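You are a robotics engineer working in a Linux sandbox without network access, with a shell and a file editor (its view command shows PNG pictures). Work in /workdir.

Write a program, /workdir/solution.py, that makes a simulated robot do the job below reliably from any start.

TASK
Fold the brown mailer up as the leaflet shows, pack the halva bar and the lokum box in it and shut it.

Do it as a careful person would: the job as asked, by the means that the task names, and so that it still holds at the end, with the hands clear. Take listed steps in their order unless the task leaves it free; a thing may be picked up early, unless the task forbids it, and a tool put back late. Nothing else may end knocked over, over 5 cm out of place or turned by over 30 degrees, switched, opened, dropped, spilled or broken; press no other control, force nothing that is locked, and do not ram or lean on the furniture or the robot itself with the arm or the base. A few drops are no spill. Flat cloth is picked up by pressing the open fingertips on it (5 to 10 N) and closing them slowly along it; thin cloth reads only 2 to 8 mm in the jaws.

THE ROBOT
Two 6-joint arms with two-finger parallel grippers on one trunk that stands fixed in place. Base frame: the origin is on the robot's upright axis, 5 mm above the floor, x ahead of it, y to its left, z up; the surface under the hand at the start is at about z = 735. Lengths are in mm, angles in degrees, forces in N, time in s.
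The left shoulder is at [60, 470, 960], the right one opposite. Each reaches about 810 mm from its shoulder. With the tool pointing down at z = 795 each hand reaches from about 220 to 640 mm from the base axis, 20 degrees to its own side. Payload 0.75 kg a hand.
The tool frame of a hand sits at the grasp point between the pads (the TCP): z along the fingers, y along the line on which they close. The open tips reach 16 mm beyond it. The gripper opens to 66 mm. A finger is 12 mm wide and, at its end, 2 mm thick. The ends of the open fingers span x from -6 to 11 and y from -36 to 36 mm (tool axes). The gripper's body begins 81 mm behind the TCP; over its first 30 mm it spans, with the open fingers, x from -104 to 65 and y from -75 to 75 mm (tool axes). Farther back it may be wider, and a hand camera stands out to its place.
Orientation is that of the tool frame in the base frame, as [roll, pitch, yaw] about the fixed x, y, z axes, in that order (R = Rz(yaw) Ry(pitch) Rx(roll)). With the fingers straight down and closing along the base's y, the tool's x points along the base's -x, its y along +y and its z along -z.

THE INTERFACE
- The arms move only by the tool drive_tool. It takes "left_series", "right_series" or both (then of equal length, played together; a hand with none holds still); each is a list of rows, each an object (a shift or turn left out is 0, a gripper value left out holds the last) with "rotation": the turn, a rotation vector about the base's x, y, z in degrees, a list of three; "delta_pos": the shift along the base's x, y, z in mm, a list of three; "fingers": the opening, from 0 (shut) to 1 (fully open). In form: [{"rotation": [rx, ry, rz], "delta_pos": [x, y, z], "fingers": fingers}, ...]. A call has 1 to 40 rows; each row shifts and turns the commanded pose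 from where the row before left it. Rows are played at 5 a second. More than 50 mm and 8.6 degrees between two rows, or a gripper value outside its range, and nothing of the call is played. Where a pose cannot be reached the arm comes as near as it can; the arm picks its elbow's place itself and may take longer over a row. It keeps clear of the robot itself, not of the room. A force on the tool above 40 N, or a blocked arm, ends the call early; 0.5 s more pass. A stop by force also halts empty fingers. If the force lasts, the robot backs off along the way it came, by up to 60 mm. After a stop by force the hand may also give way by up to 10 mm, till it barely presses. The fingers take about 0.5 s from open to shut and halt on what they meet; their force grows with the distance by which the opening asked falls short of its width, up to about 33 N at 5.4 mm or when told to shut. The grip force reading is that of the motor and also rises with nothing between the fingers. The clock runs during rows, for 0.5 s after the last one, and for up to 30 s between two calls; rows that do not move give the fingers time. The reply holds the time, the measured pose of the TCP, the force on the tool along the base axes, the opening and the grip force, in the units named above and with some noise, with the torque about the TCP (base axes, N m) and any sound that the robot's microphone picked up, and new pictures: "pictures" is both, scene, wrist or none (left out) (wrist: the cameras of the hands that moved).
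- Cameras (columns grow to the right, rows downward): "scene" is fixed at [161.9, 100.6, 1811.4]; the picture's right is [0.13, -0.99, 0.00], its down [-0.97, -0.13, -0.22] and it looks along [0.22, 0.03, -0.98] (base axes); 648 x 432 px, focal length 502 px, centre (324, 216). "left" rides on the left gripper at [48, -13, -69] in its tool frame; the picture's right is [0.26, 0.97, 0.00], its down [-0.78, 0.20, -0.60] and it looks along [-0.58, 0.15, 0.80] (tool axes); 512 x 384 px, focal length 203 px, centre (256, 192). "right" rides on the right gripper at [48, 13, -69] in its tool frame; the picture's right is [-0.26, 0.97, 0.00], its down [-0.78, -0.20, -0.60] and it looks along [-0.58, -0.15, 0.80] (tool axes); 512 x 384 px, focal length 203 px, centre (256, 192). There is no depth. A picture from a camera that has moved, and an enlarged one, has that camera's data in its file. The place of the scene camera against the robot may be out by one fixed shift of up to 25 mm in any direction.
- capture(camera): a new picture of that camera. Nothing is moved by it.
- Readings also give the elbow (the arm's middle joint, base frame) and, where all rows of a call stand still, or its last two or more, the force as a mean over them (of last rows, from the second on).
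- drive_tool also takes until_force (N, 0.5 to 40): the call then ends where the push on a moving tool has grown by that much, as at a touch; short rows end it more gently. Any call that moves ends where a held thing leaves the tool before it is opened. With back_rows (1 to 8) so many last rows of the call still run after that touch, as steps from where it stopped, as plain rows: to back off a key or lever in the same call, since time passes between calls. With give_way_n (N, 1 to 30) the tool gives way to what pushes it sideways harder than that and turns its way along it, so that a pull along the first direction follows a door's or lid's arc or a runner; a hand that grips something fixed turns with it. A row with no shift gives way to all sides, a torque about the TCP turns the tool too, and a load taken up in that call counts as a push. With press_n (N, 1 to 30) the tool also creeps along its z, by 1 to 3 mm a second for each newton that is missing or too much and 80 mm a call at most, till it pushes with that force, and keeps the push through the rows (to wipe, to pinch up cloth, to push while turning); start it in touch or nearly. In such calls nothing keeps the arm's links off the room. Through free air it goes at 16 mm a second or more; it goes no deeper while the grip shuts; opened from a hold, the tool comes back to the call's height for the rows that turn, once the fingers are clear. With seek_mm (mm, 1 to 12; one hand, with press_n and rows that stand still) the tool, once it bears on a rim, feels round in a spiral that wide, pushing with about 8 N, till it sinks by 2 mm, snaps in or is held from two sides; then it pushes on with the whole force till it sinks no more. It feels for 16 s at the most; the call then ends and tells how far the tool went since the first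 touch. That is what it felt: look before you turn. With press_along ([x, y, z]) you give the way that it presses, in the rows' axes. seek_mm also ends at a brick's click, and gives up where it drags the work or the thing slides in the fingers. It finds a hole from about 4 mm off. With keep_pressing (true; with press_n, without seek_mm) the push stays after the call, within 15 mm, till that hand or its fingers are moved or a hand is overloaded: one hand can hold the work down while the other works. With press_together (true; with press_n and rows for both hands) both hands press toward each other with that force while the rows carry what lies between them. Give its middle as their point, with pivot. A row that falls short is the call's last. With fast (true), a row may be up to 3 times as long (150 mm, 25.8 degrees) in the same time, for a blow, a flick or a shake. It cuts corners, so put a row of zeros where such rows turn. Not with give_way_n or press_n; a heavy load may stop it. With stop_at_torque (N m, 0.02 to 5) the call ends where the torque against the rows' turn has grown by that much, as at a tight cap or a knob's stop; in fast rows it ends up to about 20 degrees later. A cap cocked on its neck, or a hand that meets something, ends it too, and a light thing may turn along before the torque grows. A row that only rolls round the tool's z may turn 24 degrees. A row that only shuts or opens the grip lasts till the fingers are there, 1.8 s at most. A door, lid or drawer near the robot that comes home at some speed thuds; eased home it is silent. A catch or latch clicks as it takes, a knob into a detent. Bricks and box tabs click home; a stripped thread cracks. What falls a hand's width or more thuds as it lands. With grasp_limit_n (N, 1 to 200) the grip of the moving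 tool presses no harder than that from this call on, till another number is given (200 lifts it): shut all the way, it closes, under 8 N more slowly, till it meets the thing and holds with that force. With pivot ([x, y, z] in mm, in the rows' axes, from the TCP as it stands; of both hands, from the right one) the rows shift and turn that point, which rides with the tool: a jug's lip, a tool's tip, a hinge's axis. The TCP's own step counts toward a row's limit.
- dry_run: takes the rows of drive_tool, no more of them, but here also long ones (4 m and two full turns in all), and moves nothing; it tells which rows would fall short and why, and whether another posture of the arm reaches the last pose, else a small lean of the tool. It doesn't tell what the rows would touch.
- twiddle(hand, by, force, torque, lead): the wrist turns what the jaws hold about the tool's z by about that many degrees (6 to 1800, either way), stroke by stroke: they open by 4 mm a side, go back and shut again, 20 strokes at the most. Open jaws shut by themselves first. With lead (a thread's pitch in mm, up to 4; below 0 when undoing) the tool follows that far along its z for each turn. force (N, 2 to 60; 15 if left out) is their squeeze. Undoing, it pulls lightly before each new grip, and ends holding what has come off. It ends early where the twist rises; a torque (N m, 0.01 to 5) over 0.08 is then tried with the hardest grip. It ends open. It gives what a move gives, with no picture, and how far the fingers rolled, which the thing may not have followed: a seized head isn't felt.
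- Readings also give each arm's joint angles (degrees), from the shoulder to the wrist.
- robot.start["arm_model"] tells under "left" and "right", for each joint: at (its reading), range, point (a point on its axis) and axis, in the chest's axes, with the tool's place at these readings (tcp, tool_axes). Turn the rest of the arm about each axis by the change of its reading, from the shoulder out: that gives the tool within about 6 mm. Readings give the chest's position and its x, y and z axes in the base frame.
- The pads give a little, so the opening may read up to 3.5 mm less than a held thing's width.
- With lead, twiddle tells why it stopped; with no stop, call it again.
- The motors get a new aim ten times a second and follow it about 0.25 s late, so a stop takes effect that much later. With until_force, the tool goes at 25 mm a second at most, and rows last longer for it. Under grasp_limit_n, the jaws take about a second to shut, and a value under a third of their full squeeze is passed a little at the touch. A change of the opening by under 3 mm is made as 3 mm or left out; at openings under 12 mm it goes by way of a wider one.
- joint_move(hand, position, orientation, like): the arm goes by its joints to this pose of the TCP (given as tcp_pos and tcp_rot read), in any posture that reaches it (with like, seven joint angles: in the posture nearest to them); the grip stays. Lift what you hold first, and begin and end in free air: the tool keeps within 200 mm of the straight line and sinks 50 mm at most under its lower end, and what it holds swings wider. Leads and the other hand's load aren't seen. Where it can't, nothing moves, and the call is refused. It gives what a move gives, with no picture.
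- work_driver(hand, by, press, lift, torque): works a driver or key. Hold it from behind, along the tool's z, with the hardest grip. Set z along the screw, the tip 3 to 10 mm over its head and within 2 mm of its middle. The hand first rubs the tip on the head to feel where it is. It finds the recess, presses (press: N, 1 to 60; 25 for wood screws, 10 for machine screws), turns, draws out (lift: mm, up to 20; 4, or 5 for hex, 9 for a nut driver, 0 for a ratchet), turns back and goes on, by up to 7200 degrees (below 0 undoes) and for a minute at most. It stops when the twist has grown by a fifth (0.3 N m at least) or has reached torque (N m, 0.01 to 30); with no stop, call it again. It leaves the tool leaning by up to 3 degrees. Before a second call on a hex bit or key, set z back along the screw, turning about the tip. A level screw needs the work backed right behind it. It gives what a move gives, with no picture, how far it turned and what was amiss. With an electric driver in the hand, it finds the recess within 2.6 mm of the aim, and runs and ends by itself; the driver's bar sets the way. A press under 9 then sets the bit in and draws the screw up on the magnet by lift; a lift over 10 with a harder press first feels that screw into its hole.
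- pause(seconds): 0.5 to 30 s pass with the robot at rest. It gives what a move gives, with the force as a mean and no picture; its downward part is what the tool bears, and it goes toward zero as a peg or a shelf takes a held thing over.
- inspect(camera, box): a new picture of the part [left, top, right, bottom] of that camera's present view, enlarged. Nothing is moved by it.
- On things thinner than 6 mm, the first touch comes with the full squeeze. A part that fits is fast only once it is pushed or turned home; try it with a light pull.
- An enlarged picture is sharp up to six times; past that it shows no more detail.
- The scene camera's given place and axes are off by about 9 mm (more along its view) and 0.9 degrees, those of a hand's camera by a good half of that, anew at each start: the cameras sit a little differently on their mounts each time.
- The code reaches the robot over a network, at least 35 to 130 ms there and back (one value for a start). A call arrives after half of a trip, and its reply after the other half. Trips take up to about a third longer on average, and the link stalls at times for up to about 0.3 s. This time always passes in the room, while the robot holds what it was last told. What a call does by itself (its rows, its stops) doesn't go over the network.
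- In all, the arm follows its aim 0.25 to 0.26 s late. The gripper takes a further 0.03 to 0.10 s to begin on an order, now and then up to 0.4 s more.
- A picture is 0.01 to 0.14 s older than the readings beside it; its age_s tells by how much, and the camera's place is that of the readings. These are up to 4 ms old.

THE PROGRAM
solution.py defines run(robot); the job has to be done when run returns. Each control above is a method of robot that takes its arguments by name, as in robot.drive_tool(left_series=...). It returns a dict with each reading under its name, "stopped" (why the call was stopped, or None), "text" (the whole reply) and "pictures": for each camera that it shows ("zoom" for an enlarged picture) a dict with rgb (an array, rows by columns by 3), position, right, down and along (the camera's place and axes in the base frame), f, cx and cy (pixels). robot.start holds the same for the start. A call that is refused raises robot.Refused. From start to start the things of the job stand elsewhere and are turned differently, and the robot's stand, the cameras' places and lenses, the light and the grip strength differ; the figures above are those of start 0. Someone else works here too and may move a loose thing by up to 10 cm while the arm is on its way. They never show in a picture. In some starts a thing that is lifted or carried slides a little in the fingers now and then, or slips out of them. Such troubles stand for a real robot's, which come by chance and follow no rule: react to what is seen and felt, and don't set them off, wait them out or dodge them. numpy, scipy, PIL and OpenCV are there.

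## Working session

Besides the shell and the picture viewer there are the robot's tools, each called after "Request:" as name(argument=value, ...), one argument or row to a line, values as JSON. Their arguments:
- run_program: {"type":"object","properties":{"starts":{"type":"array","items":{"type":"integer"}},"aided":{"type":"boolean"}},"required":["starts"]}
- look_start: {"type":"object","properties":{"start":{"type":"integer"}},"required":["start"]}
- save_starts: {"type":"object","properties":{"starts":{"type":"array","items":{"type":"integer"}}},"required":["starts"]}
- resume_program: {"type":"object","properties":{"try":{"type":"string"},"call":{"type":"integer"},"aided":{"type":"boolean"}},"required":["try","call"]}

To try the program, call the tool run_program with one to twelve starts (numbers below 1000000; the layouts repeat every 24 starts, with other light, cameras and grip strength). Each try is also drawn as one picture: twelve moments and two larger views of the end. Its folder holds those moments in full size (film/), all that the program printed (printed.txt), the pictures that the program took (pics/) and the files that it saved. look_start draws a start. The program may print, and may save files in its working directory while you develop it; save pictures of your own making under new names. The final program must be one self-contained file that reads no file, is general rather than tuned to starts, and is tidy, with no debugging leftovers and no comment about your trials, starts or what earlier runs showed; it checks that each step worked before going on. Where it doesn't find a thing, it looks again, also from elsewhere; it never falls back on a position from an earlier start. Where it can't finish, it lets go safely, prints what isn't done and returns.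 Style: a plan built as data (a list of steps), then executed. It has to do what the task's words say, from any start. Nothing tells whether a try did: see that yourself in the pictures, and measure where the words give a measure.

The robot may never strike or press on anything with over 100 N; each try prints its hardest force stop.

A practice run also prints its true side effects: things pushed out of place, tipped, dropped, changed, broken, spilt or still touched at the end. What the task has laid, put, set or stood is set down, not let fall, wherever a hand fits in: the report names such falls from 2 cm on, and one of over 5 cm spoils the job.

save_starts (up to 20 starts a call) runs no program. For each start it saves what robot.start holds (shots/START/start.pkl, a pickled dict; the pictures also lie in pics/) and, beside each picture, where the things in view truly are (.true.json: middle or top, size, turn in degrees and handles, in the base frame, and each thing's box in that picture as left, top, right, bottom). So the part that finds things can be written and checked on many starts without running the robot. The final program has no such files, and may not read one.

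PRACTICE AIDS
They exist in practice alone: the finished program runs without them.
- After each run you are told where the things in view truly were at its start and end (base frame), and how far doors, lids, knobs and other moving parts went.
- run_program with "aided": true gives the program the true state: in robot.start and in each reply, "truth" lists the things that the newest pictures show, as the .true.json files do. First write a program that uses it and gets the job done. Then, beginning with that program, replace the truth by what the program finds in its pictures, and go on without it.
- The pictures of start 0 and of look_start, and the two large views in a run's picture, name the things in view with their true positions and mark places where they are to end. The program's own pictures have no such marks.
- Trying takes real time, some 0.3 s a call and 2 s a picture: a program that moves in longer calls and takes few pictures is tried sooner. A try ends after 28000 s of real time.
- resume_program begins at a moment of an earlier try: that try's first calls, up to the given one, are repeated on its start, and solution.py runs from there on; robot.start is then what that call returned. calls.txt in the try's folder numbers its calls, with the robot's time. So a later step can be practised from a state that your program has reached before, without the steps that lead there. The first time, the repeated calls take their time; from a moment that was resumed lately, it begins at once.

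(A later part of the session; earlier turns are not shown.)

View /workdir/view/a.png

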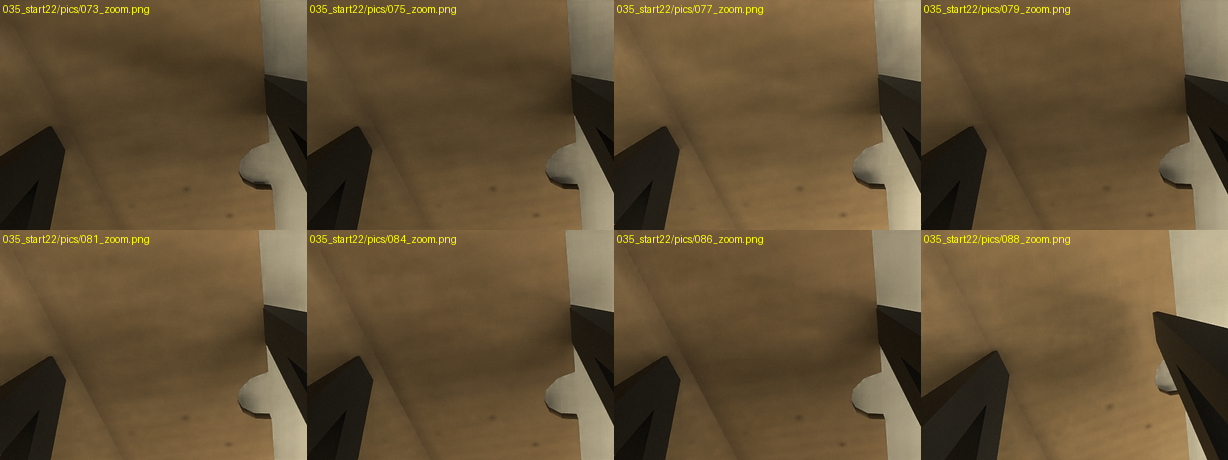

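```bash
cd /workdir && wc -l src/* exp/* tools/*
```

```text
   186 src/arms.py
    99 src/job.py
    94 src/kin.py
   108 src/model.py
    12 src/plan.py
   282 src/see.py
    83 exp/dev.py
    51 exp/e1.py
    16 exp/e2.py
    22 exp/e3.py
    67 exp/hooks.py
    48 exp/kin_old.py
    79 exp/x.py
    28 exp/x_front.py
    51 exp/x_old25.py
    21 exp/x_pinch.py
    58 exp/xa.py
    15 exp/y.py
    16 tools/an1.py
    24 tools/an2.py
    32 tools/an3.py
    14 tools/build.py
    58 tools/cal1.py
    24 tools/cal2.py
    13 tools/cal3.py
    42 tools/cal4.py
    12 tools/col.py
    14 tools/common.py
    21 tools/fric.py
    45 tools/geo.py
     5 tools/last.sh
    15 tools/mont.py
    17 tools/rect.py
    21 tools/sag.py
     8 tools/sag2.py
    19 tools/sag3.py
     8 tools/sag4.py
    20 tools/stiff.py
    27 tools/stiff2.py
    24 tools/stiff3.py
    16 tools/stiff4.py
    13 tools/top.py
  1828 total
```

```bash
cd /workdir && cat src/kin.py src/model.py src/arms.py
```

```text
"""Fold the brown mailer as the leaflet shows, pack the halva bar and the lokum box in it and shut it."""

import cv2
import numpy as np
from scipy.ndimage import map_coordinates
from scipy.optimize import least_squares
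from scipy.spatial.transform import Rotation

# ---------------------------------------------------------------- geometry and kinematics

SIDE = {'left': -1.0, 'right': 1.0}
OTHER = {'left': 'right', 'right': 'left'}
UP = np.array([0.0, 0.0, 1.0])
UPPER_ARM, FOREARM, HAND = np.array([60.0, 0.0, 300.0]), 300.0, 200.0
TIP = np.array([3.0, 0.0, 16.0])
OPEN = 66.0
STIFFNESS = 1000 * np.array([82.0, 250.0, 240.0, 45.0, 80.0, 20.0])  # N mm per radian


def ry(a):
    c, s = np.cos(a), np.sin(a)
    return np.array([[c, 0, s], [0, 1, 0], [-s, 0, c]])


def rz(a):
    c, s = np.cos(a), np.sin(a)
    return np.array([[c, -s, 0], [s, c, 0], [0, 0, 1]])


def turn(vector):
    return cv2.Rodrigues(np.asarray(vector, float))[0]


def heading(degrees):
    return np.array([np.cos(np.radians(degrees)), np.sin(np.radians(degrees)), 0.0])


def azimuth(vector):
    return np.degrees(np.arctan2(vector[1], vector[0]))


def wrap(degrees, about=0.0, period=360.0):
    return (degrees - about + period / 2) % period - period / 2 + about


def shoulder(side):
    return np.array([60.0, -470.0 * SIDE[side], 960.0])


def forward(side, q):
    """TCP and tool axes at the six joint angles q (radians)."""
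    s = SIDE[side]
    upper = rz(s * q[0]) @ ry(q[1])
    fore = upper @ ry(q[2])
    R = fore @ rz(s * q[3]) @ ry(q[4]) @ rz(s * q[5])
    return shoulder(side) + upper @ UPPER_ARM + fore[:, 2] * FOREARM + R[:, 2] * HAND, R


def inverse(side, tcp, R, like):
    """Joint angles for a tool pose, in the wrist posture nearest to `like`."""
    s, upper, crook = SIDE[side], np.linalg.norm(UPPER_ARM), np.arctan2(UPPER_ARM[0], UPPER_ARM[2])
    w = tcp - R[:, 2] * HAND - shoulder(side)
    swing = np.arctan2(w[1], w[0])
    bend = np.arccos(np.clip((w @ w - upper ** 2 - FOREARM ** 2) / (2 * upper * FOREARM), -1, 1))
    lean = (np.arctan2(np.hypot(w[0], w[1]), w[2])
            - np.arctan2(FOREARM * np.sin(bend), upper + FOREARM * np.cos(bend)))
    M = (rz(swing) @ ry(lean + bend)).T @ R
    a, b, c = np.arctan2(M[1, 2], M[0, 2]), np.arccos(np.clip(M[2, 2], -1, 1)), np.arctan2(M[2, 1], -M[2, 0])
    q = np.array([s * swing, lean - crook, bend + crook, s * a, b, s * c])
    flipped = np.r_[q[:3], q[3] - np.pi * np.sign(q[3]), -b, q[5] - np.pi * np.sign(q[5])]
    return min(q, flipped, key=lambda angles: np.abs(angles - like).sum())


def joint_loads(side, q, point, force):
    """The joint torques (N mm) with which the hand exerts this force at this point."""
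    s = SIDE[side]
    upper = rz(s * q[0]) @ ry(q[1])
    fore = upper @ ry(q[2])
    hand = fore @ rz(s * q[3]) @ ry(q[4])
    elbow = shoulder(side) + upper @ UPPER_ARM
    axes = np.array([s * UP, upper[:, 1], upper[:, 1], s * fore[:, 2], hand[:, 1], s * hand[:, 2]])
    pivots = np.array([shoulder(side)] * 2 + [elbow] + [elbow + fore[:, 2] * FOREARM] * 3)
    return (axes * np.cross(point - pivots, force)).sum(1)


def sag(q):
    """How far the arm's own weight takes the joints past their commands."""
    return np.radians([0.0, 0.6 + 0.9 * np.sin(q[1]), 0.45, 0.0, 0.0, 0.0])


def stretch(side, pose):
    """How far the wrist is from the shoulder; the arm is straight at 606."""
    tcp, R = tool_frame(pose)
    return np.linalg.norm(tcp - R[:, 2] * HAND - shoulder(side))

# ---------------------------------------------------------------- the mailer
# Mailer frame: origin in the middle of the floor panel, x to the right, y toward the lid, z up.

CARD = 3.0


def mailer_panels():
    """Name -> (parent, point on the hinge, direction away from the parent, outline), all lying flat."""
    def both(half):
        return half + [(-x, y) for x, y in reversed(half)]

    corner = [(60 + 22 * np.cos(a), 267.5 + 22 * np.sin(a)) for a in np.radians([0, 22.5, 45, 67.5, 90])]
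    panels = {
        'floor': (None, (0, 0), (0, 1), both([(98.2, -59), (98.2, 59)])),
        'front': ('floor', (0, -59), (0, -1), both([(11, -120), (95, -120), (95, -59)])
                  + [(-8, -112), (0, -109), (8, -112)]),
        'back': ('floor', (0, 59), (0, 1), both([(95, 59), (95, 120)])),
        'lid': ('back', (0, 120), (0, 1), both([(87, 120), (87, 234.5)])),
        'flap': ('lid', (0, 234.5), (0, 1), both([(82, 234.5)] + corner)),
    }
    ear = [(95, 62.3), (146, 62.3), (149.5, 66), (149.5, 102), (126, 116.3), (95, 118.3)]
    wing = [(87, 122.5), (95, 124), (107, 129.5), (119, 141), (130, 155), (139, 171), (139, 209.5), (87, 228)]
    for side, s in SIDE.items():
        for name, parent, hinge, outline in (
                ('front ear', 'front', 95, [(x, -y) for x, y in reversed(ear)]),
                ('back ear', 'back', 95, ear),
                ('wing', 'lid', 87, wing),
                ('outer', 'floor', 98.2, [(98.2, -60.4), (159.2, -60.4), (159.2, 60.4), (98.2, 60.4)]),
                ('top', side + ' outer', 159.2, [(159.2, -60.4), (166.2, -56), (166.2, 56), (159.2, 60.4)]),
                ('inner', side + ' top', 166.2, [(166.2, -56), (224, -53), (224, 53), (166.2, 56)])):
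            panels[f'{side} {name}'] = (parent, (s * hinge, 0), (s, 0), [(s * x, y) for x, y in outline][::int(s)])
    return panels


PANELS = mailer_panels()


def panel_frames(angles):
    """Name -> (R, t), which take a panel's flat points to where they are at these fold angles."""
    frames = {}
    for name, (parent, point, away, _) in PANELS.items():
        R, t = frames.get(parent, (np.eye(3), np.zeros(3)))
        point = np.array([*point, 0.0])
        fold = turn(np.radians(angles.get(name, 0.0)) * np.array([away[1], -away[0], 0.0]))
        frames[name] = R @ fold, t + R @ (point - fold @ point)
    return frames


class Mailer:
    """Where the mailer lies (x, y, z of its floor's middle, azimuth of its x axis) and how far it is folded."""

    def __init__(self, place, angles=None):
        self.place = np.array(place, float)
        self.angles = dict(angles or {})

    def __getitem__(self, name):
        return self.angles.get(name, 0.0)

    def to_base(self, points):
        return np.asarray(points, float) @ rz(np.radians(self.place[3])).T + self.place[:3]

    def from_base(self, points):
        return (np.asarray(points, float) - self.place[:3]) @ rz(np.radians(self.place[3]))

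    def frames(self):
        """Rotations and shifts of all panels, from lying flat to the base frame."""
        R, t = map(np.array, zip(*panel_frames(self.angles).values()))
        return rz(np.radians(self.place[3])) @ R, self.to_base(t)

    def pose(self, point, lean=0.0, toward=0.0, camera=-90.0, gap=0.0, finger=0.0, force=(0, 0, 0)):
        """A hand pose that is given in the mailer's frame."""
        yaw = self.place[3]
        return hand_pose(self.to_base(point), lean, toward + yaw, camera + yaw, gap, finger,
                         rz(np.radians(yaw)) @ force)


class Section:
    """The upright plane across a level hinge, with coordinates (outward from the hinge, up).

    `camera` (+1 or -1) puts the hand's camera to the left or right of the outward direction. The plane lies
    `along` the hinge from its middle, and the hand leans that way by `tilt`.
    """

    def __init__(self, mailer, name, camera, along=0.0, tilt=0.0):
        _, point, away, _ = PANELS[name]
        self.mailer, self.camera = mailer, camera
        self.axes = np.array([[*away, 0.0], UP])
        hinge = np.abs(np.cross(*self.axes))
        self.origin, self.tilt = np.array([*point, 0.0]) + along * hinge, tilt * hinge

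    def pose(self, point, lean=0.0, gap=0.0, finger=0.0, force=(0, 0)):
        """The hand leans outward by `lean`; finger +1 is the outer one."""
        lean = lean * self.axes[0] + self.tilt
        return self.mailer.pose(self.origin + point @ self.axes, np.linalg.norm(lean), azimuth(lean),
                                azimuth(self.axes[0]) + 90 * self.camera, gap, finger * self.camera, force @ self.axes)

    def of(self, point):
        return (self.mailer.from_base(point) - self.origin) @ self.axes.T


def polar(radius, degrees):
    return radius * heading(degrees)[:2]


def crease(length, degrees):
    """The moment (N mm) that it takes to fold a fresh crease of this length that far."""
    return 0.036 * length * (0.35 * degrees + 0.65 * np.clip(degrees, -18, 18))


# ---------------------------------------------------------------- the arms

class Trouble(Exception):
    """A step did not go as planned."""


def hand_pose(point, lean=0.0, toward=0.0, camera=180.0, gap=0.0, finger=0.0, force=(0, 0, 0)):
    """A fingertip at `point`, the hand leaning from upright toward an azimuth, its camera on another.

    `finger` picks the tip that is meant: +1 or -1 along the tool's y, 0 for the middle between the two.
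    `force` is what that tip is to exert; the soft joints are commanded that much farther.
    """
    return np.r_[point, lean * heading(toward)[:2], camera, gap, finger, force]


def shifted(pose, by=(0, 0, 0), gap=None, force=(0, 0, 0)):
    return np.r_[pose[:3] + by, pose[3:6], pose[6] if gap is None else gap, pose[7], force]


def leaning(lean):
    return turn(np.radians([-lean[1], lean[0], 0.0]))


def tool_frame(pose):
    R = leaning(pose[3:5]) @ rz(np.radians(pose[5])) @ np.diag([1.0, -1.0, -1.0])
    return pose[:3] - R @ (TIP + [0, pose[7] * pose[6] / 2, 0]), R


def shift_and_turn(before, after):
    return after[0] - before[0], np.degrees(Rotation.from_matrix(after[1] @ before[1].T).as_rotvec())


def within_roll(side, pose):
    """The same pose with its camera azimuth counted inside the wrist's range."""
    pose = pose.copy()
    pose[5] = wrap(pose[5], azimuth(pose[:3] - shoulder(side)) + 180)
    return pose


def between(starts, paths, step):
    """Evenly spaced poses along the hands' paths, which pass their corners together, and the first leg's rows."""
    poses, counts = {side: [within_roll(side, starts[side])] for side in paths}, []
    for k in range(max(map(len, paths.values()))):
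        goals = {side: within_roll(side, path[min(k, len(path) - 1)]) for side, path in paths.items()}
        legs = [goals[side] - poses[side][-1] for side in paths]
        counts.append(1 + int(max(max(np.linalg.norm(leg[:3]) / step, np.linalg.norm(leg[3:6]) / 6.5,
                                      abs(leg[6]) / 23, np.linalg.norm(leg[8:]) / 4) for leg in legs)))
        for side in paths:
            poses[side] += list(np.linspace(poses[side][-1], goals[side], counts[-1] + 1)[1:])
    for row in poses.values():
        if step > 12:
            row[-1:-1] = [row[-2] + k * (row[-1] - row[-2]) for k in (0.5, 0.78, 0.93)]
    return poses, counts[0]


class Arms:
    """Moves the hands to true poses; the joints' zero errors are allowed for once they are known."""

    def __init__(self, robot):
        self.robot = robot
        self.reading = robot.start
        self.zero = {side: np.zeros(6) for side in SIDE}
        self.aim = {side: self.where(side) for side in SIDE}
        self.command = {side: self.joints(side) for side in SIDE}
        self.lag = {side: np.zeros(6) for side in SIDE}
        self.sense = {side: np.zeros(6) for side in SIDE}
        self.clamped = {}

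    def joints(self, side, reading=None):
        return np.radians(np.delete((reading or self.reading)[side + '_joint angles'], 2))

    def read(self, side, reading=None):
        reading = reading or self.reading
        return (np.array(reading[side + '_tcp_pos']),
                Rotation.from_euler('xyz', reading[side + '_tcp_rot'], degrees=True).as_matrix())

    def tool(self, side, reading=None):
        """The true TCP and tool axes."""
        q, (tcp, R) = self.joints(side, reading), self.read(side, reading)
        (p0, R0), (p1, R1) = forward(side, q), forward(side, q + self.zero[side])
        return tcp + p1 - p0, R1 @ R0.T @ R

    def where(self, side, finger=0.0):
        tcp, R = self.tool(side)
        gap = self.reading[side + '_width']
        lean = np.degrees(np.arccos(np.clip(-R[2, 2], -1, 1))) * heading(azimuth(-R[:, 2]))[:2]
        tip = tcp + R @ (TIP + [0, finger * gap / 2, 0])
        return within_roll(side, np.r_[tip, lean, azimuth(leaning(lean).T @ R[:, 0]), gap, finger, 0, 0, 0])

    def tip(self, side):
        return self.where(side, self.aim[side][7])[:3]

    def force(self, side):
        return np.array(self.reading[side + '_ft_force'])

    def commands(self, side, poses):
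        """The joint commands that bring the hand to these poses, against their forces and the joints' friction."""
        q, found = inverse(side, *tool_frame(poses[0]), like=self.joints(side)), []
        for pose in poses:
            before, q = q, inverse(side, *tool_frame(pose), like=q)
            self.sense[side] = np.clip(self.sense[side] + np.degrees(q - before) / 0.25, -1, 1)
            found.append(q - self.zero[side] - sag(q) + self.lag[side] * self.sense[side]
                         + joint_loads(side, q, pose[:3], pose[8:]) / STIFFNESS)
        return np.array(found)

    def measure_lag(self):
        """Rock all joints to and fro to learn how far friction keeps each behind its command."""
        swing, reached = np.radians(2.5), {side: [] for side in SIDE}
        for way in (-1, 1, -1, 1):
            rows = {}
            for side in SIDE:
                goal = self.command[side] + way * swing
                shift, rotation = shift_and_turn(forward(side, self.command[side]), forward(side, goal))
                rows[side] = [(shift / 5, rotation / 5, 1)] * 5
                self.command[side], self.sense[side] = goal, np.full(6, way)
            self.play(rows)
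            for side in SIDE:
                reached[side].append(self.joints(side))
        for side in SIDE:
            self.lag[side] = np.clip(0.48 * (swing - np.abs(np.diff(reached[side], axis=0)).mean(0)), 0, 0.02)

    def move(self, paths, step=35.0, start='free', **options):
        """Lead the hands through their poses.

        'free' starts from where an unloaded hand is. 'onward' goes on from the last command, whatever the hand
        bears. 'firm' starts from where the hand is and keeps up the push that it has there.
        """
        paths = {side: np.atleast_2d(path) for side, path in paths.items()}
        starts = {side: self.aim[side] if start == 'onward'
                  else shifted(self.where(side, path[0][7]), gap=self.aim[side][6]) for side, path in paths.items()}
        poses, first_leg = between(starts, paths, step)
        rows = {}
        for side in paths:
            commands = self.commands(side, poses[side])
            if start != 'free':
                fading = np.clip(1 - np.arange(len(commands)) / first_leg, 0, 1)[:, None]
                commands += (self.command[side] - commands[0]) * (1 if start == 'firm' else fading)
            frames = [forward(side, q) for q in commands]
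            rows[side] = [(*shift_and_turn(before, after), self.clamped.get(side, pose[6]) / OPEN)
                          for before, after, pose in zip(frames, frames[1:], poses[side][1:])]
            self.aim[side], self.command[side] = poses[side][-1], commands[-1]
        self.play(rows, **options)

    def play(self, rows, **options):
        series = {side: [] for side in rows}
        for together in zip(*rows.values()):
            parts = 1 + int(max(max(np.linalg.norm(row[0]) / 49, np.linalg.norm(row[1]) / 8.5) for row in together))
            for side, (shift, rotation, fingers) in zip(rows, together):
                series[side] += parts * [{'delta_pos': (shift / parts).tolist(),
                                          'rotation': (rotation / parts).tolist(),
                                          'fingers': float(np.clip(fingers, 0, 1))}]
        for first in range(0, max(map(len, series.values())), 40):
            self.reading = self.robot.drive_tool(
                **{side + '_series': series[side][first:first + 40] for side in rows}, **options)
            if self.reading['stopped'] or 'out of reach' in self.reading['text']:
                for side in rows:
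                    self.aim[side], self.command[side] = self.where(side, self.aim[side][7]), self.joints(side)
                raise Trouble(self.reading['stopped'] or 'an arm could not reach its pose')

    def settle(self, paths, within=2.5, **options):
        """Move through free air, stopping just short of the end to take out what the joints have left over."""
        ends, early = {}, {}
        for side, (*path, end) in paths.items():
            back = within_roll(side, path[-1]) - within_roll(side, end)
            ends[side], early[side] = end, [*path, end + back * min(1, 14 / np.linalg.norm(back[:3]))]
        self.move(early, **options)
        for _ in range(3):
            self.move(ends, step=6)
            ends = {side: end for side, end in ends.items() if np.linalg.norm(self.tip(side) - end[:3]) > within}
            if not ends:
                break

    def clamp(self, side, force, opening=0.0):
        """Close the jaws toward an opening with this force and keep them so; tells the gap that is left."""
        self.clamped[side] = opening
        self.play({side: [(np.zeros(3), np.zeros(3), opening / OPEN)] * 3}, grasp_limit_n=force)
        return self.reading[side + '_width']

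    def release(self, side, gap):
        self.clamped.pop(side, None)
        self.play({side: [(np.zeros(3), np.zeros(3), gap / OPEN)] * 2})
        tcp, R = tool_frame(self.aim[side])
        self.aim[side] = np.r_[tcp + R @ (TIP + [0, self.aim[side][7] * gap / 2, 0]), self.aim[side][3:6], gap,
                               self.aim[side][7:]]
```

```bash
cd /workdir && cat src/see.py src/job.py src/plan.py
```

```text
# ---------------------------------------------------------------- pictures
# Colours are (log red/green, log green/blue), counted from the colour of the table.

CARD_COLOUR = np.array([0.16, 0.24])
SWEETS = {'halva bar': ((110, 45, 18), (-0.31, 0.49)), 'lokum box': ((100, 48, 19), (0.45, -0.16))}


class View:
    """A picture with its camera: `axes` holds the picture's right, down and along as columns."""

    def __init__(self, name, picture, reading):
        self.name, self.reading = name, reading
        self.rgb = np.asarray(picture['rgb'])
        self.focal, self.centre = picture['f'], np.array([picture['cx'], picture['cy']]) - 0.5
        self.position = np.array(picture['position'], float)
        self.axes = np.column_stack([picture['right'], picture['down'], picture['along']])
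        self.size = np.array(self.rgb.shape[1::-1])
        log = np.log(cv2.GaussianBlur(self.rgb.astype(np.float32), (0, 0), 0.7) + 2)
        self.colour, self.light = log[..., :2] - log[..., 1:], np.exp(log[..., 1])

    def balance(self, white):
        self.colour = self.colour - white[:2].astype(np.float32)
        self.light = self.light / np.float32(white[2])

    def project(self, points):
        d = (points - self.position) @ self.axes
        return self.focal * d[..., :2] / np.maximum(d[..., 2:], 1.0) + self.centre

    def onto(self, pixels, height):
        """The points at this height that lie behind these pixels."""
        rays = np.c_[(pixels - self.centre) / self.focal, np.ones(len(pixels))] @ self.axes.T
        return self.position + rays * (height - self.position[2]) / rays[:, 2:]

    def shows(self, pixels, margin=2):
        return ((pixels >= margin) & (pixels < self.size - 1 - margin)).all(-1)

    def brown(self):
        """About 1 on card and 0 on the table."""
        return np.clip((self.colour / CARD_COLOUR).min(-1), -0.2, 1.1).astype(np.float32)


def sample(image, pixels):
    return map_coordinates(image, [pixels[..., 1], pixels[..., 0]], order=1)


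def table_white(views, height):
    """Colour and brightness of the table, which is the brightest large thing in front of the robot."""
    grid = np.stack(np.meshgrid(np.arange(240, 570, 5), np.arange(-480, 480, 5), [height]), -1).reshape(-1, 3)
    seen = []
    for view in views:
        pixels = view.project(grid)
        columns, rows = pixels[view.shows(pixels)].astype(int).T
        seen.append(np.c_[view.colour[rows, columns], view.light[rows, columns]])
    seen = np.concatenate(seen)
    seen = seen[seen[:, 2] < 245]
    return np.median(seen[seen[:, 2] >= np.percentile(seen[:, 2], 75)], axis=0)


def find_steps(image, pixels, normals, reach, usable=None):
    """Along each normal, the place where the image falls most within `reach` pixels, and that fall."""
    along = np.arange(-reach - 4, reach + 4.1, 0.5)
    line = pixels[:, None] + along[None, :, None] * normals[:, None]
    kernel = np.linspace(4, -4, 17) * np.exp(-np.linspace(4, -4, 17) ** 2 / 6)
    fall = np.lib.stride_tricks.sliding_window_view(sample(image, line), 17, 1) @ kernel / kernel[:8].sum()
    if usable is not None:
        fine = sample(usable, line) > 0.9
        fall *= fine[:, :-16] & fine[:, 14:-2] & fine[:, 16:]
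    k, best = np.arange(len(pixels)), fall[:, 1:-1].argmax(1) + 1
    before, top, after = fall[k, best - 1], fall[k, best], fall[k, best + 1]
    shift = along[best + 8] + 0.25 * np.clip((after - before) / np.maximum(2 * top - before - after, 1e-6), -1, 1)
    return pixels + shift[:, None] * normals, top * (top >= np.maximum(before, after))


def picture_normals(view, points, tangents, outward):
    """Pixels of edge points, and the edges' unit normals in the picture on the side of `outward`."""
    pixels = view.project(points)
    normals = (view.project(points + 0.1 * tangents) - pixels)[:, ::-1] * [1, -1]
    normals /= np.linalg.norm(normals, axis=1, keepdims=True) + 1e-9
    return pixels, normals * np.sign(((view.project(points + 0.1 * outward) - pixels) * normals).sum(1))[:, None]


def blank_outline():
    """Points on the outline of the flat blank, with their outward normals."""
    outlines = [np.array(panel[3], np.float32) for panel in PANELS.values()]
    found = []
    for outline in outlines:
        for a, b in zip(outline, np.roll(outline, -1, 0)):
            length = np.linalg.norm(b - a)
            normal, count = np.array([b[1] - a[1], a[0] - b[0]]) / length, max(1, int(length / 4))
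            for point in a + (b - a) * (np.arange(count)[:, None] + 0.5) / count:
                if all(cv2.pointPolygonTest(other, (point + d * normal).tolist(), False) < 0
                       for other in outlines for d in (1, 6)):
                    found.append([*point, 0, *normal, 0])
    found = np.array(found)
    tabs = (np.abs(found[:, 0]) > 223) & (np.abs(np.abs(found[:, 1]) - 31) < 13)
    return found[~tabs, :3], found[~tabs, 3:]


def finger_outline():
    """Points, tangents and outward directions on the outline that the open fingers show to their camera."""
    found = []
    for s in (-1, 1):
        for corner, tangent, outward, lengths in (
                ((8.48, s * 34.52, 15.64), (0.21, s * 0.42, -1), (1, 0, 0), np.arange(3, 36, 3)),
                ((-1.46, s * 33, 15.64), (-0.33, s * 0.09, -1), (-1, 0, 0), np.arange(3, 36, 3)),
                ((3.5, s * 33, 15.64), (1, 0, 0), (0, 0, 1), (-2.5, -1, 0, 1, 2.5))):
            found += [np.r_[np.add(corner, np.multiply(tangent, d)), tangent, outward] for d in lengths]
    return np.hsplit(np.array(found), 3)


BLANK, FINGERS = blank_outline(), finger_outline()


def find_blank(view, height):
    """The flat blank's rough place in a picture from above, and the share of its shape that matches."""
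    cell, low = 4.0, np.array([-160.0, -660.0])
    grid = np.stack(np.meshgrid(low[0] + cell * np.arange(270), low[1] + cell * np.arange(330), [height],
                                indexing='ij'), -1)[:, :, 0]
    evidence = sample(np.clip(2 * view.brown() - 1, -1, 1) * (view.light > 0.33), view.project(grid))
    best = (-np.inf, None)
    for yaw in range(-180, 180, 3):
        shape = np.zeros((161, 161), np.uint8)
        for *_, outline in PANELS.values():
            corners = np.array(outline) @ rz(np.radians(yaw))[:2, :2].T / cell + 80
            cv2.fillPoly(shape, [np.round(corners[:, ::-1] * 16).astype(np.int32)], 1, shift=4)
        shape = 2 * shape.astype(np.float32) - cv2.dilate(shape, np.ones((11, 11), np.uint8))
        _, score, _, at = cv2.minMaxLoc(cv2.matchTemplate(evidence, shape / np.abs(shape).sum(), cv2.TM_CCORR))
        if score > best[0]:
            best = score, Mailer([*(low + cell * (np.array(at[::-1]) + 80)), height, yaw])
    return best[::-1]


def blank_edges(view, mailer, reach):
    """Points of the flat blank's outline, where the picture shows them, and the outline's normals there."""
    points, outward = BLANK
    R = rz(np.radians(mailer.place[3]))
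    facing = ((mailer.from_base(view.position) - points) * outward).sum(1) > 0
    points = points + np.where(facing, -CARD / 2, CARD / 2)[:, None] * UP
    pixels, normals = picture_normals(view, mailer.to_base(points), np.cross(UP, outward) @ R.T, outward @ R.T)
    found, fall = find_steps(view.brown(), pixels, normals, reach, (view.light > 0.28).astype(np.float32))
    return points[fall > 0.45], found[fall > 0.45], normals[fall > 0.45]


def find_sweet(view, name, table):
    """(x, y, azimuth of the long side) of a sweet that lies at this height, or None if it isn't seen whole."""
    size, colour = map(np.array, SWEETS[name])
    share = view.colour @ colour / (colour @ colour)
    stray = np.abs(view.colour @ [colour[1], -colour[0]]) / (colour @ colour)
    mask = ((share > 0.45) & (stray < 0.55 * share) & (view.light > 0.13)).astype(np.uint8)
    mask = cv2.morphologyEx(mask, cv2.MORPH_CLOSE, np.ones((5, 5), np.uint8))
    corners = np.array([(x, y, z) for x in (-0.5, 0.5) for y in (-0.5, 0.5) for z in (0, 1)]) * size
    for contour in sorted(cv2.findContours(mask, cv2.RETR_EXTERNAL, cv2.CHAIN_APPROX_NONE)[0],
                          key=cv2.contourArea, reverse=True)[:6]:
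        if cv2.contourArea(contour) < 60:
            break
        hull = cv2.convexHull(contour)[:, 0].astype(float)
        (x, y), (a, b), yaw = cv2.minAreaRect(view.onto(hull, table + size[2])[:, :2].astype(np.float32))
        if not (150 < x < 750 and abs(y) < 750 and 0.5 < a * b / size[0] / size[1] < 2.5):
            continue
        ways = np.array([heading(angle)[:2] for angle in range(0, 360, 10)]).T
        scale = (np.array([x, y, table]) - view.position) @ view.axes[:, 2] / view.focal

        def misfit(place):
            drawn = view.project(corners @ rz(np.radians(place[2])).T + [place[0], place[1], table])
            return ((drawn @ ways).max(0) - (hull @ ways).max(0) - 0.5) * scale

        fit = least_squares(misfit, [x, y, yaw + (90 if b > a else 0)], loss='soft_l1')
        if np.sqrt(np.mean(fit.fun ** 2)) < 2.5 + scale:
            return fit.x
    return None


class Eyes:
    """Takes pictures and knows, once calibrated, where the cameras truly are."""

    def __init__(self, robot, arms):
        self.robot, self.arms = robot, arms
        scene = View('scene', robot.capture(camera='scene')['pictures']['scene'], None)
        self.scene, self.given = scene, (scene.position, scene.axes)
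        self.error = {name: np.zeros(6) for name in ('scene', *SIDE)}
        self.white = {}

    def mount(self, side):
        """A hand camera's place and axes in the tool frame."""
        s, error = SIDE[side], self.error[side]
        axes = Rotation.from_euler('xyz', [-36.7, 0, 90 + 14.8 * s], degrees=True).as_matrix()
        return np.array([48, 12.6 * s, -68.5]) + error[:3], turn(np.radians(error[3:])) @ axes

    def locate(self, view):
        if view.name == 'scene':
            error = self.error['scene']
            view.position, view.axes = self.given[0] + error[:3], turn(np.radians(error[3:])) @ self.given[1]
        else:
            (tcp, R), (position, axes) = self.arms.tool(view.name, view.reading), self.mount(view.name)
            view.position, view.axes = tcp + R @ position, R @ axes
        return view

    def take(self, name, about=None, radius=300.0):
        """A new picture; for the scene camera, `about` a point enlarges the part around it."""
        if about is None:
            picture = self.robot.capture(camera=name)['pictures'][name]
        else:
            whole = self.locate(self.scene)
            half = min(whole.focal * radius / np.linalg.norm(about - whole.position) / whole.size[1], 0.5) * whole.size
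            middle = np.clip(whole.project(about), half, whole.size - half)
            box = np.r_[middle - half, middle + half].astype(int).tolist()
            picture = self.robot.inspect(camera=name, box=box)['pictures']['zoom']
        view = self.locate(View(name, picture, self.arms.reading))
        if name in self.white:
            view.balance(self.white[name])
        return view

    def find_fingers(self, side, views):
        """Place a hand camera against its own open fingers, which stay dark in all its pictures."""
        dark = -np.log(np.percentile([view.light for view in views], 75, axis=0))
        view = views[0]

        def drawn(error):
            self.error[side] = error
            view.position, view.axes = self.mount(side)
            return picture_normals(view, *FINGERS)

        def contrast(error):
            pixels, normals = drawn(error)
            return np.sum((sample(dark, pixels - 6 * normals) - sample(dark, pixels + 6 * normals))
                          * view.shows(pixels, 7))

        span = np.arange(-15, 16, 3.0)
        error = max((np.array([x, y, z, 0, 0, 0]) for x in span for y in span for z in span), key=contrast)
        for reach in (8, 4, 3):
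            pixels, normals = drawn(error)
            found, fall = find_steps(-np.exp(-dark), pixels, normals, reach)
            use = (fall > 0.15) & view.shows(pixels, reach + 4)
            error = least_squares(lambda e: np.r_[((drawn(e)[0] - found) * normals).sum(1)[use], e[3:] / 0.5],
                                  error, loss='soft_l1').x
        drawn(error)
        return FINGERS[0][use], found[use], normals[use]

    def calibrate(self, views, mailer):
        """Fit the joints' zeros, the cameras' places and the flat blank's place to pictures of the blank."""
        fingers = {side: self.find_fingers(side, [view for view in views if view.name == side]) for side in SIDE}
        lens = next(view for view in views if view.name != 'scene')
        edges = [self.match_blank(self.locate(view), mailer) for view in views]
        spread = np.r_[[2, 0.6, 0.6, 4, 2, 3] * 2, [8, 8, 8, 0.4, 0.4, 0.4] * 2, [15, 15, 15, 0.8, 0.8, 0.8]]

        def misfit(x):
            self.arms.zero = dict(zip(SIDE, np.radians(x[:12]).reshape(2, 6)))
            self.error = dict(zip((*SIDE, 'scene'), x[12:30].reshape(3, 6)))
            mailer.place = x[30:]
            parts = [x[:30] / spread]
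            for side, (points, found, normals) in fingers.items():
                lens.position, lens.axes = self.mount(side)
                parts.append(((lens.project(points) - found) * normals).sum(1) * 2)
            for view, (points, found, normals) in zip(views, edges):
                parts.append(((self.locate(view).project(mailer.to_base(points)) - found) * normals).sum(1) / 3)
            return parts

        x = np.r_[np.degrees(np.r_[self.arms.zero['left'], self.arms.zero['right']]),
                  self.error['left'], self.error['right'], self.error['scene'], mailer.place]
        for reach, softness in ((10, 3.0), (5, 1.0), (4, 1.0)):
            x = least_squares(lambda x: np.concatenate(misfit(x)), x, loss='cauchy', f_scale=softness,
                              x_scale=np.r_[spread, 10, 10, 10, 1], max_nfev=25).x
            left = [3 * np.median(np.abs(part)) if len(part) > 30 else np.inf for part in misfit(x)[3:]]
            edges = [blank_edges(self.locate(view), mailer, reach) for view in views]
        return np.array(left)

    @staticmethod
    def match_blank(view, mailer):
        """The blank's edges in a picture whose camera is only roughly known."""
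        position, axes, x = view.position, view.axes, np.zeros(6)
        for reach in (40, 30, 20, 12, 6):
            points, found, normals = blank_edges(view, mailer, reach)

            def misfit(x):
                view.position, view.axes = position + 30 * x[:3], turn(0.1 * x[3:]) @ axes
                return np.r_[((view.project(mailer.to_base(points)) - found) * normals).sum(1), x * reach / 2]

            x = least_squares(misfit, x, loss='cauchy', f_scale=reach / 5, max_nfev=15).x
            misfit(x)
        return blank_edges(view, mailer, 4)


# ---------------------------------------------------------------- the job

ROUGH_TABLE = 737.0
TABLE, TOP = -CARD / 2, CARD / 2


def own(side, point, lean=0.0, toward=0.0, camera=180.0, gap=0.0):
    """A pose written for the right hand, mirrored for the left one."""
    s = SIDE[side]
    return hand_pose(np.multiply(point, [1, s, 1]), lean, s * toward, s * camera, gap)


def sliding_paths(stages):
    """Fingertip paths on two small panels that take the blank through as many of these stages as can be."""
    spots = [(s * x, y, TOP) for s in (-1, 1) for x, y in ((120, -88), (135, 0), (195, 0), (120, 88), (112, 190))]
    tracks = [np.array([stage.to_base(spot) for stage in stages]) for spot in spots]

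    def poses(side, track):
        ways = np.gradient(track, axis=0)
        ways /= np.linalg.norm(ways, axis=1, keepdims=True) + 0.2
        return [hand_pose(point, 15, -100 * SIDE[side], force=3.6 * way - 8 * UP) for point, way in zip(track, ways)]

    room = {side: [np.minimum([570 - stretch(side, pose) for pose in poses(side, track)], track[:, 0] - 255)
                   for track in tracks] for side in SIDE}
    choices = []
    for i, left in enumerate(tracks):
        for j, right in enumerate(tracks):
            margin = np.minimum.accumulate(np.min([room['left'][i], room['right'][j], (left - right)[:, 1] - 170], 0))
            count = int((margin > 0).sum())
            choices.append((count, margin[count - 1], i, j))
    count, _, i, j = max(choices)
    if count < 2:
        raise Trouble('the blank is out of reach')
    return {'left': poses('left', tracks[i][:count]), 'right': poses('right', tracks[j][:count])}


class Job:
    def __init__(self, robot):
        self.robot = robot
        self.arms = Arms(robot)
        self.eyes = Eyes(robot, self.arms)
        self.mailer = None

    def rest(self, *sides):
        self.arms.move({side: own(side, (330, -300, 900), 10, -90, 240, OPEN) for side in sides or SIDE}, step=45)

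    def calibrate(self):
        """Look at the flat blank from several sides to learn where the hands and the cameras truly are."""
        arms, eyes = self.arms, self.eyes
        self.rest()
        arms.measure_lag()
        print(np.degrees(arms.lag['left']) * 10, np.degrees(arms.lag['right']) * 10)
        views = [eyes.take('scene', np.array([360, 0, ROUGH_TABLE]), 300)]
        for side in SIDE:
            for post in (((330, -150, 880), 0, 0, 250), ((290, -60, 840), 40, -80, 180),
                         ((300, -20, 860), 0, 0, 160), ((360, -60, 860), 25, 170, 215),
                         ((420, -120, 870), 0, 0, 330), ((380, -130, 840), 25, -45, 290)):
                arms.move({side: [own(side, *post, OPEN)] * 3}, step=45)
                views.append(eyes.take(side))
            self.rest(side)
        for name in ('scene', *SIDE):
            same = [view for view in views if view.name == name]
            eyes.white[name] = table_white(same, ROUGH_TABLE)
            for view in same:
                view.balance(eyes.white[name])
        self.mailer, match = find_blank(views[0], ROUGH_TABLE)
        misfit = eyes.calibrate(views, self.mailer)
        print(match, misfit * 10, self.mailer.place)

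    def look(self):
        view = self.eyes.take('scene', np.array([350, 0, self.mailer.place[2]]), 290)
        self.mailer, match = find_blank(view, self.mailer.place[2])
        for reach in (8, 4):
            points, found, normals = blank_edges(view, self.mailer, reach)

            def misfit(x):
                self.mailer.place[[0, 1, 3]] = x
                return ((view.project(self.mailer.to_base(points)) - found) * normals).sum(1)
            misfit(least_squares(misfit, self.mailer.place[[0, 1, 3]], loss='cauchy').x)

    def slide_blank(self, x, y, yaw):
        """Slide and turn the flat blank under one fingertip of each hand."""
        for _ in range(7):
            self.look()
            print(self.mailer.place)
            place = self.mailer.place
            way = np.array([x - place[0], y - place[1], 0, wrap(yaw - place[3])])
            if abs(way[3]) < 5 and np.linalg.norm(way[:2]) < 12:
                return
            paths = sliding_paths([Mailer(place + k * way) for k in np.linspace(0, 1, 11)])
            self.arms.settle({side: [shifted(path[0], 50 * UP), shifted(path[0], 5 * UP)]
                              for side, path in paths.items()}, within=4)
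            self.arms.move({side: [shifted(path[0]), shifted(path[0], force=-8 * UP), *path,
                                   shifted(path[-1], force=-8 * UP), shifted(path[-1]), shifted(path[-1], 40 * UP)]
                            for side, path in paths.items()}, step=12, start='onward')
            self.rest()
        raise Trouble('the blank does not slide into place')


PLAN = [
    ('find the mailer', Job.calibrate),
    ('turn the blank', Job.slide_blank, 320, -45, -155),
]


def run(robot):
    job = Job(robot)
    for name, step, *arguments in PLAN:
        step(job, *arguments)
```

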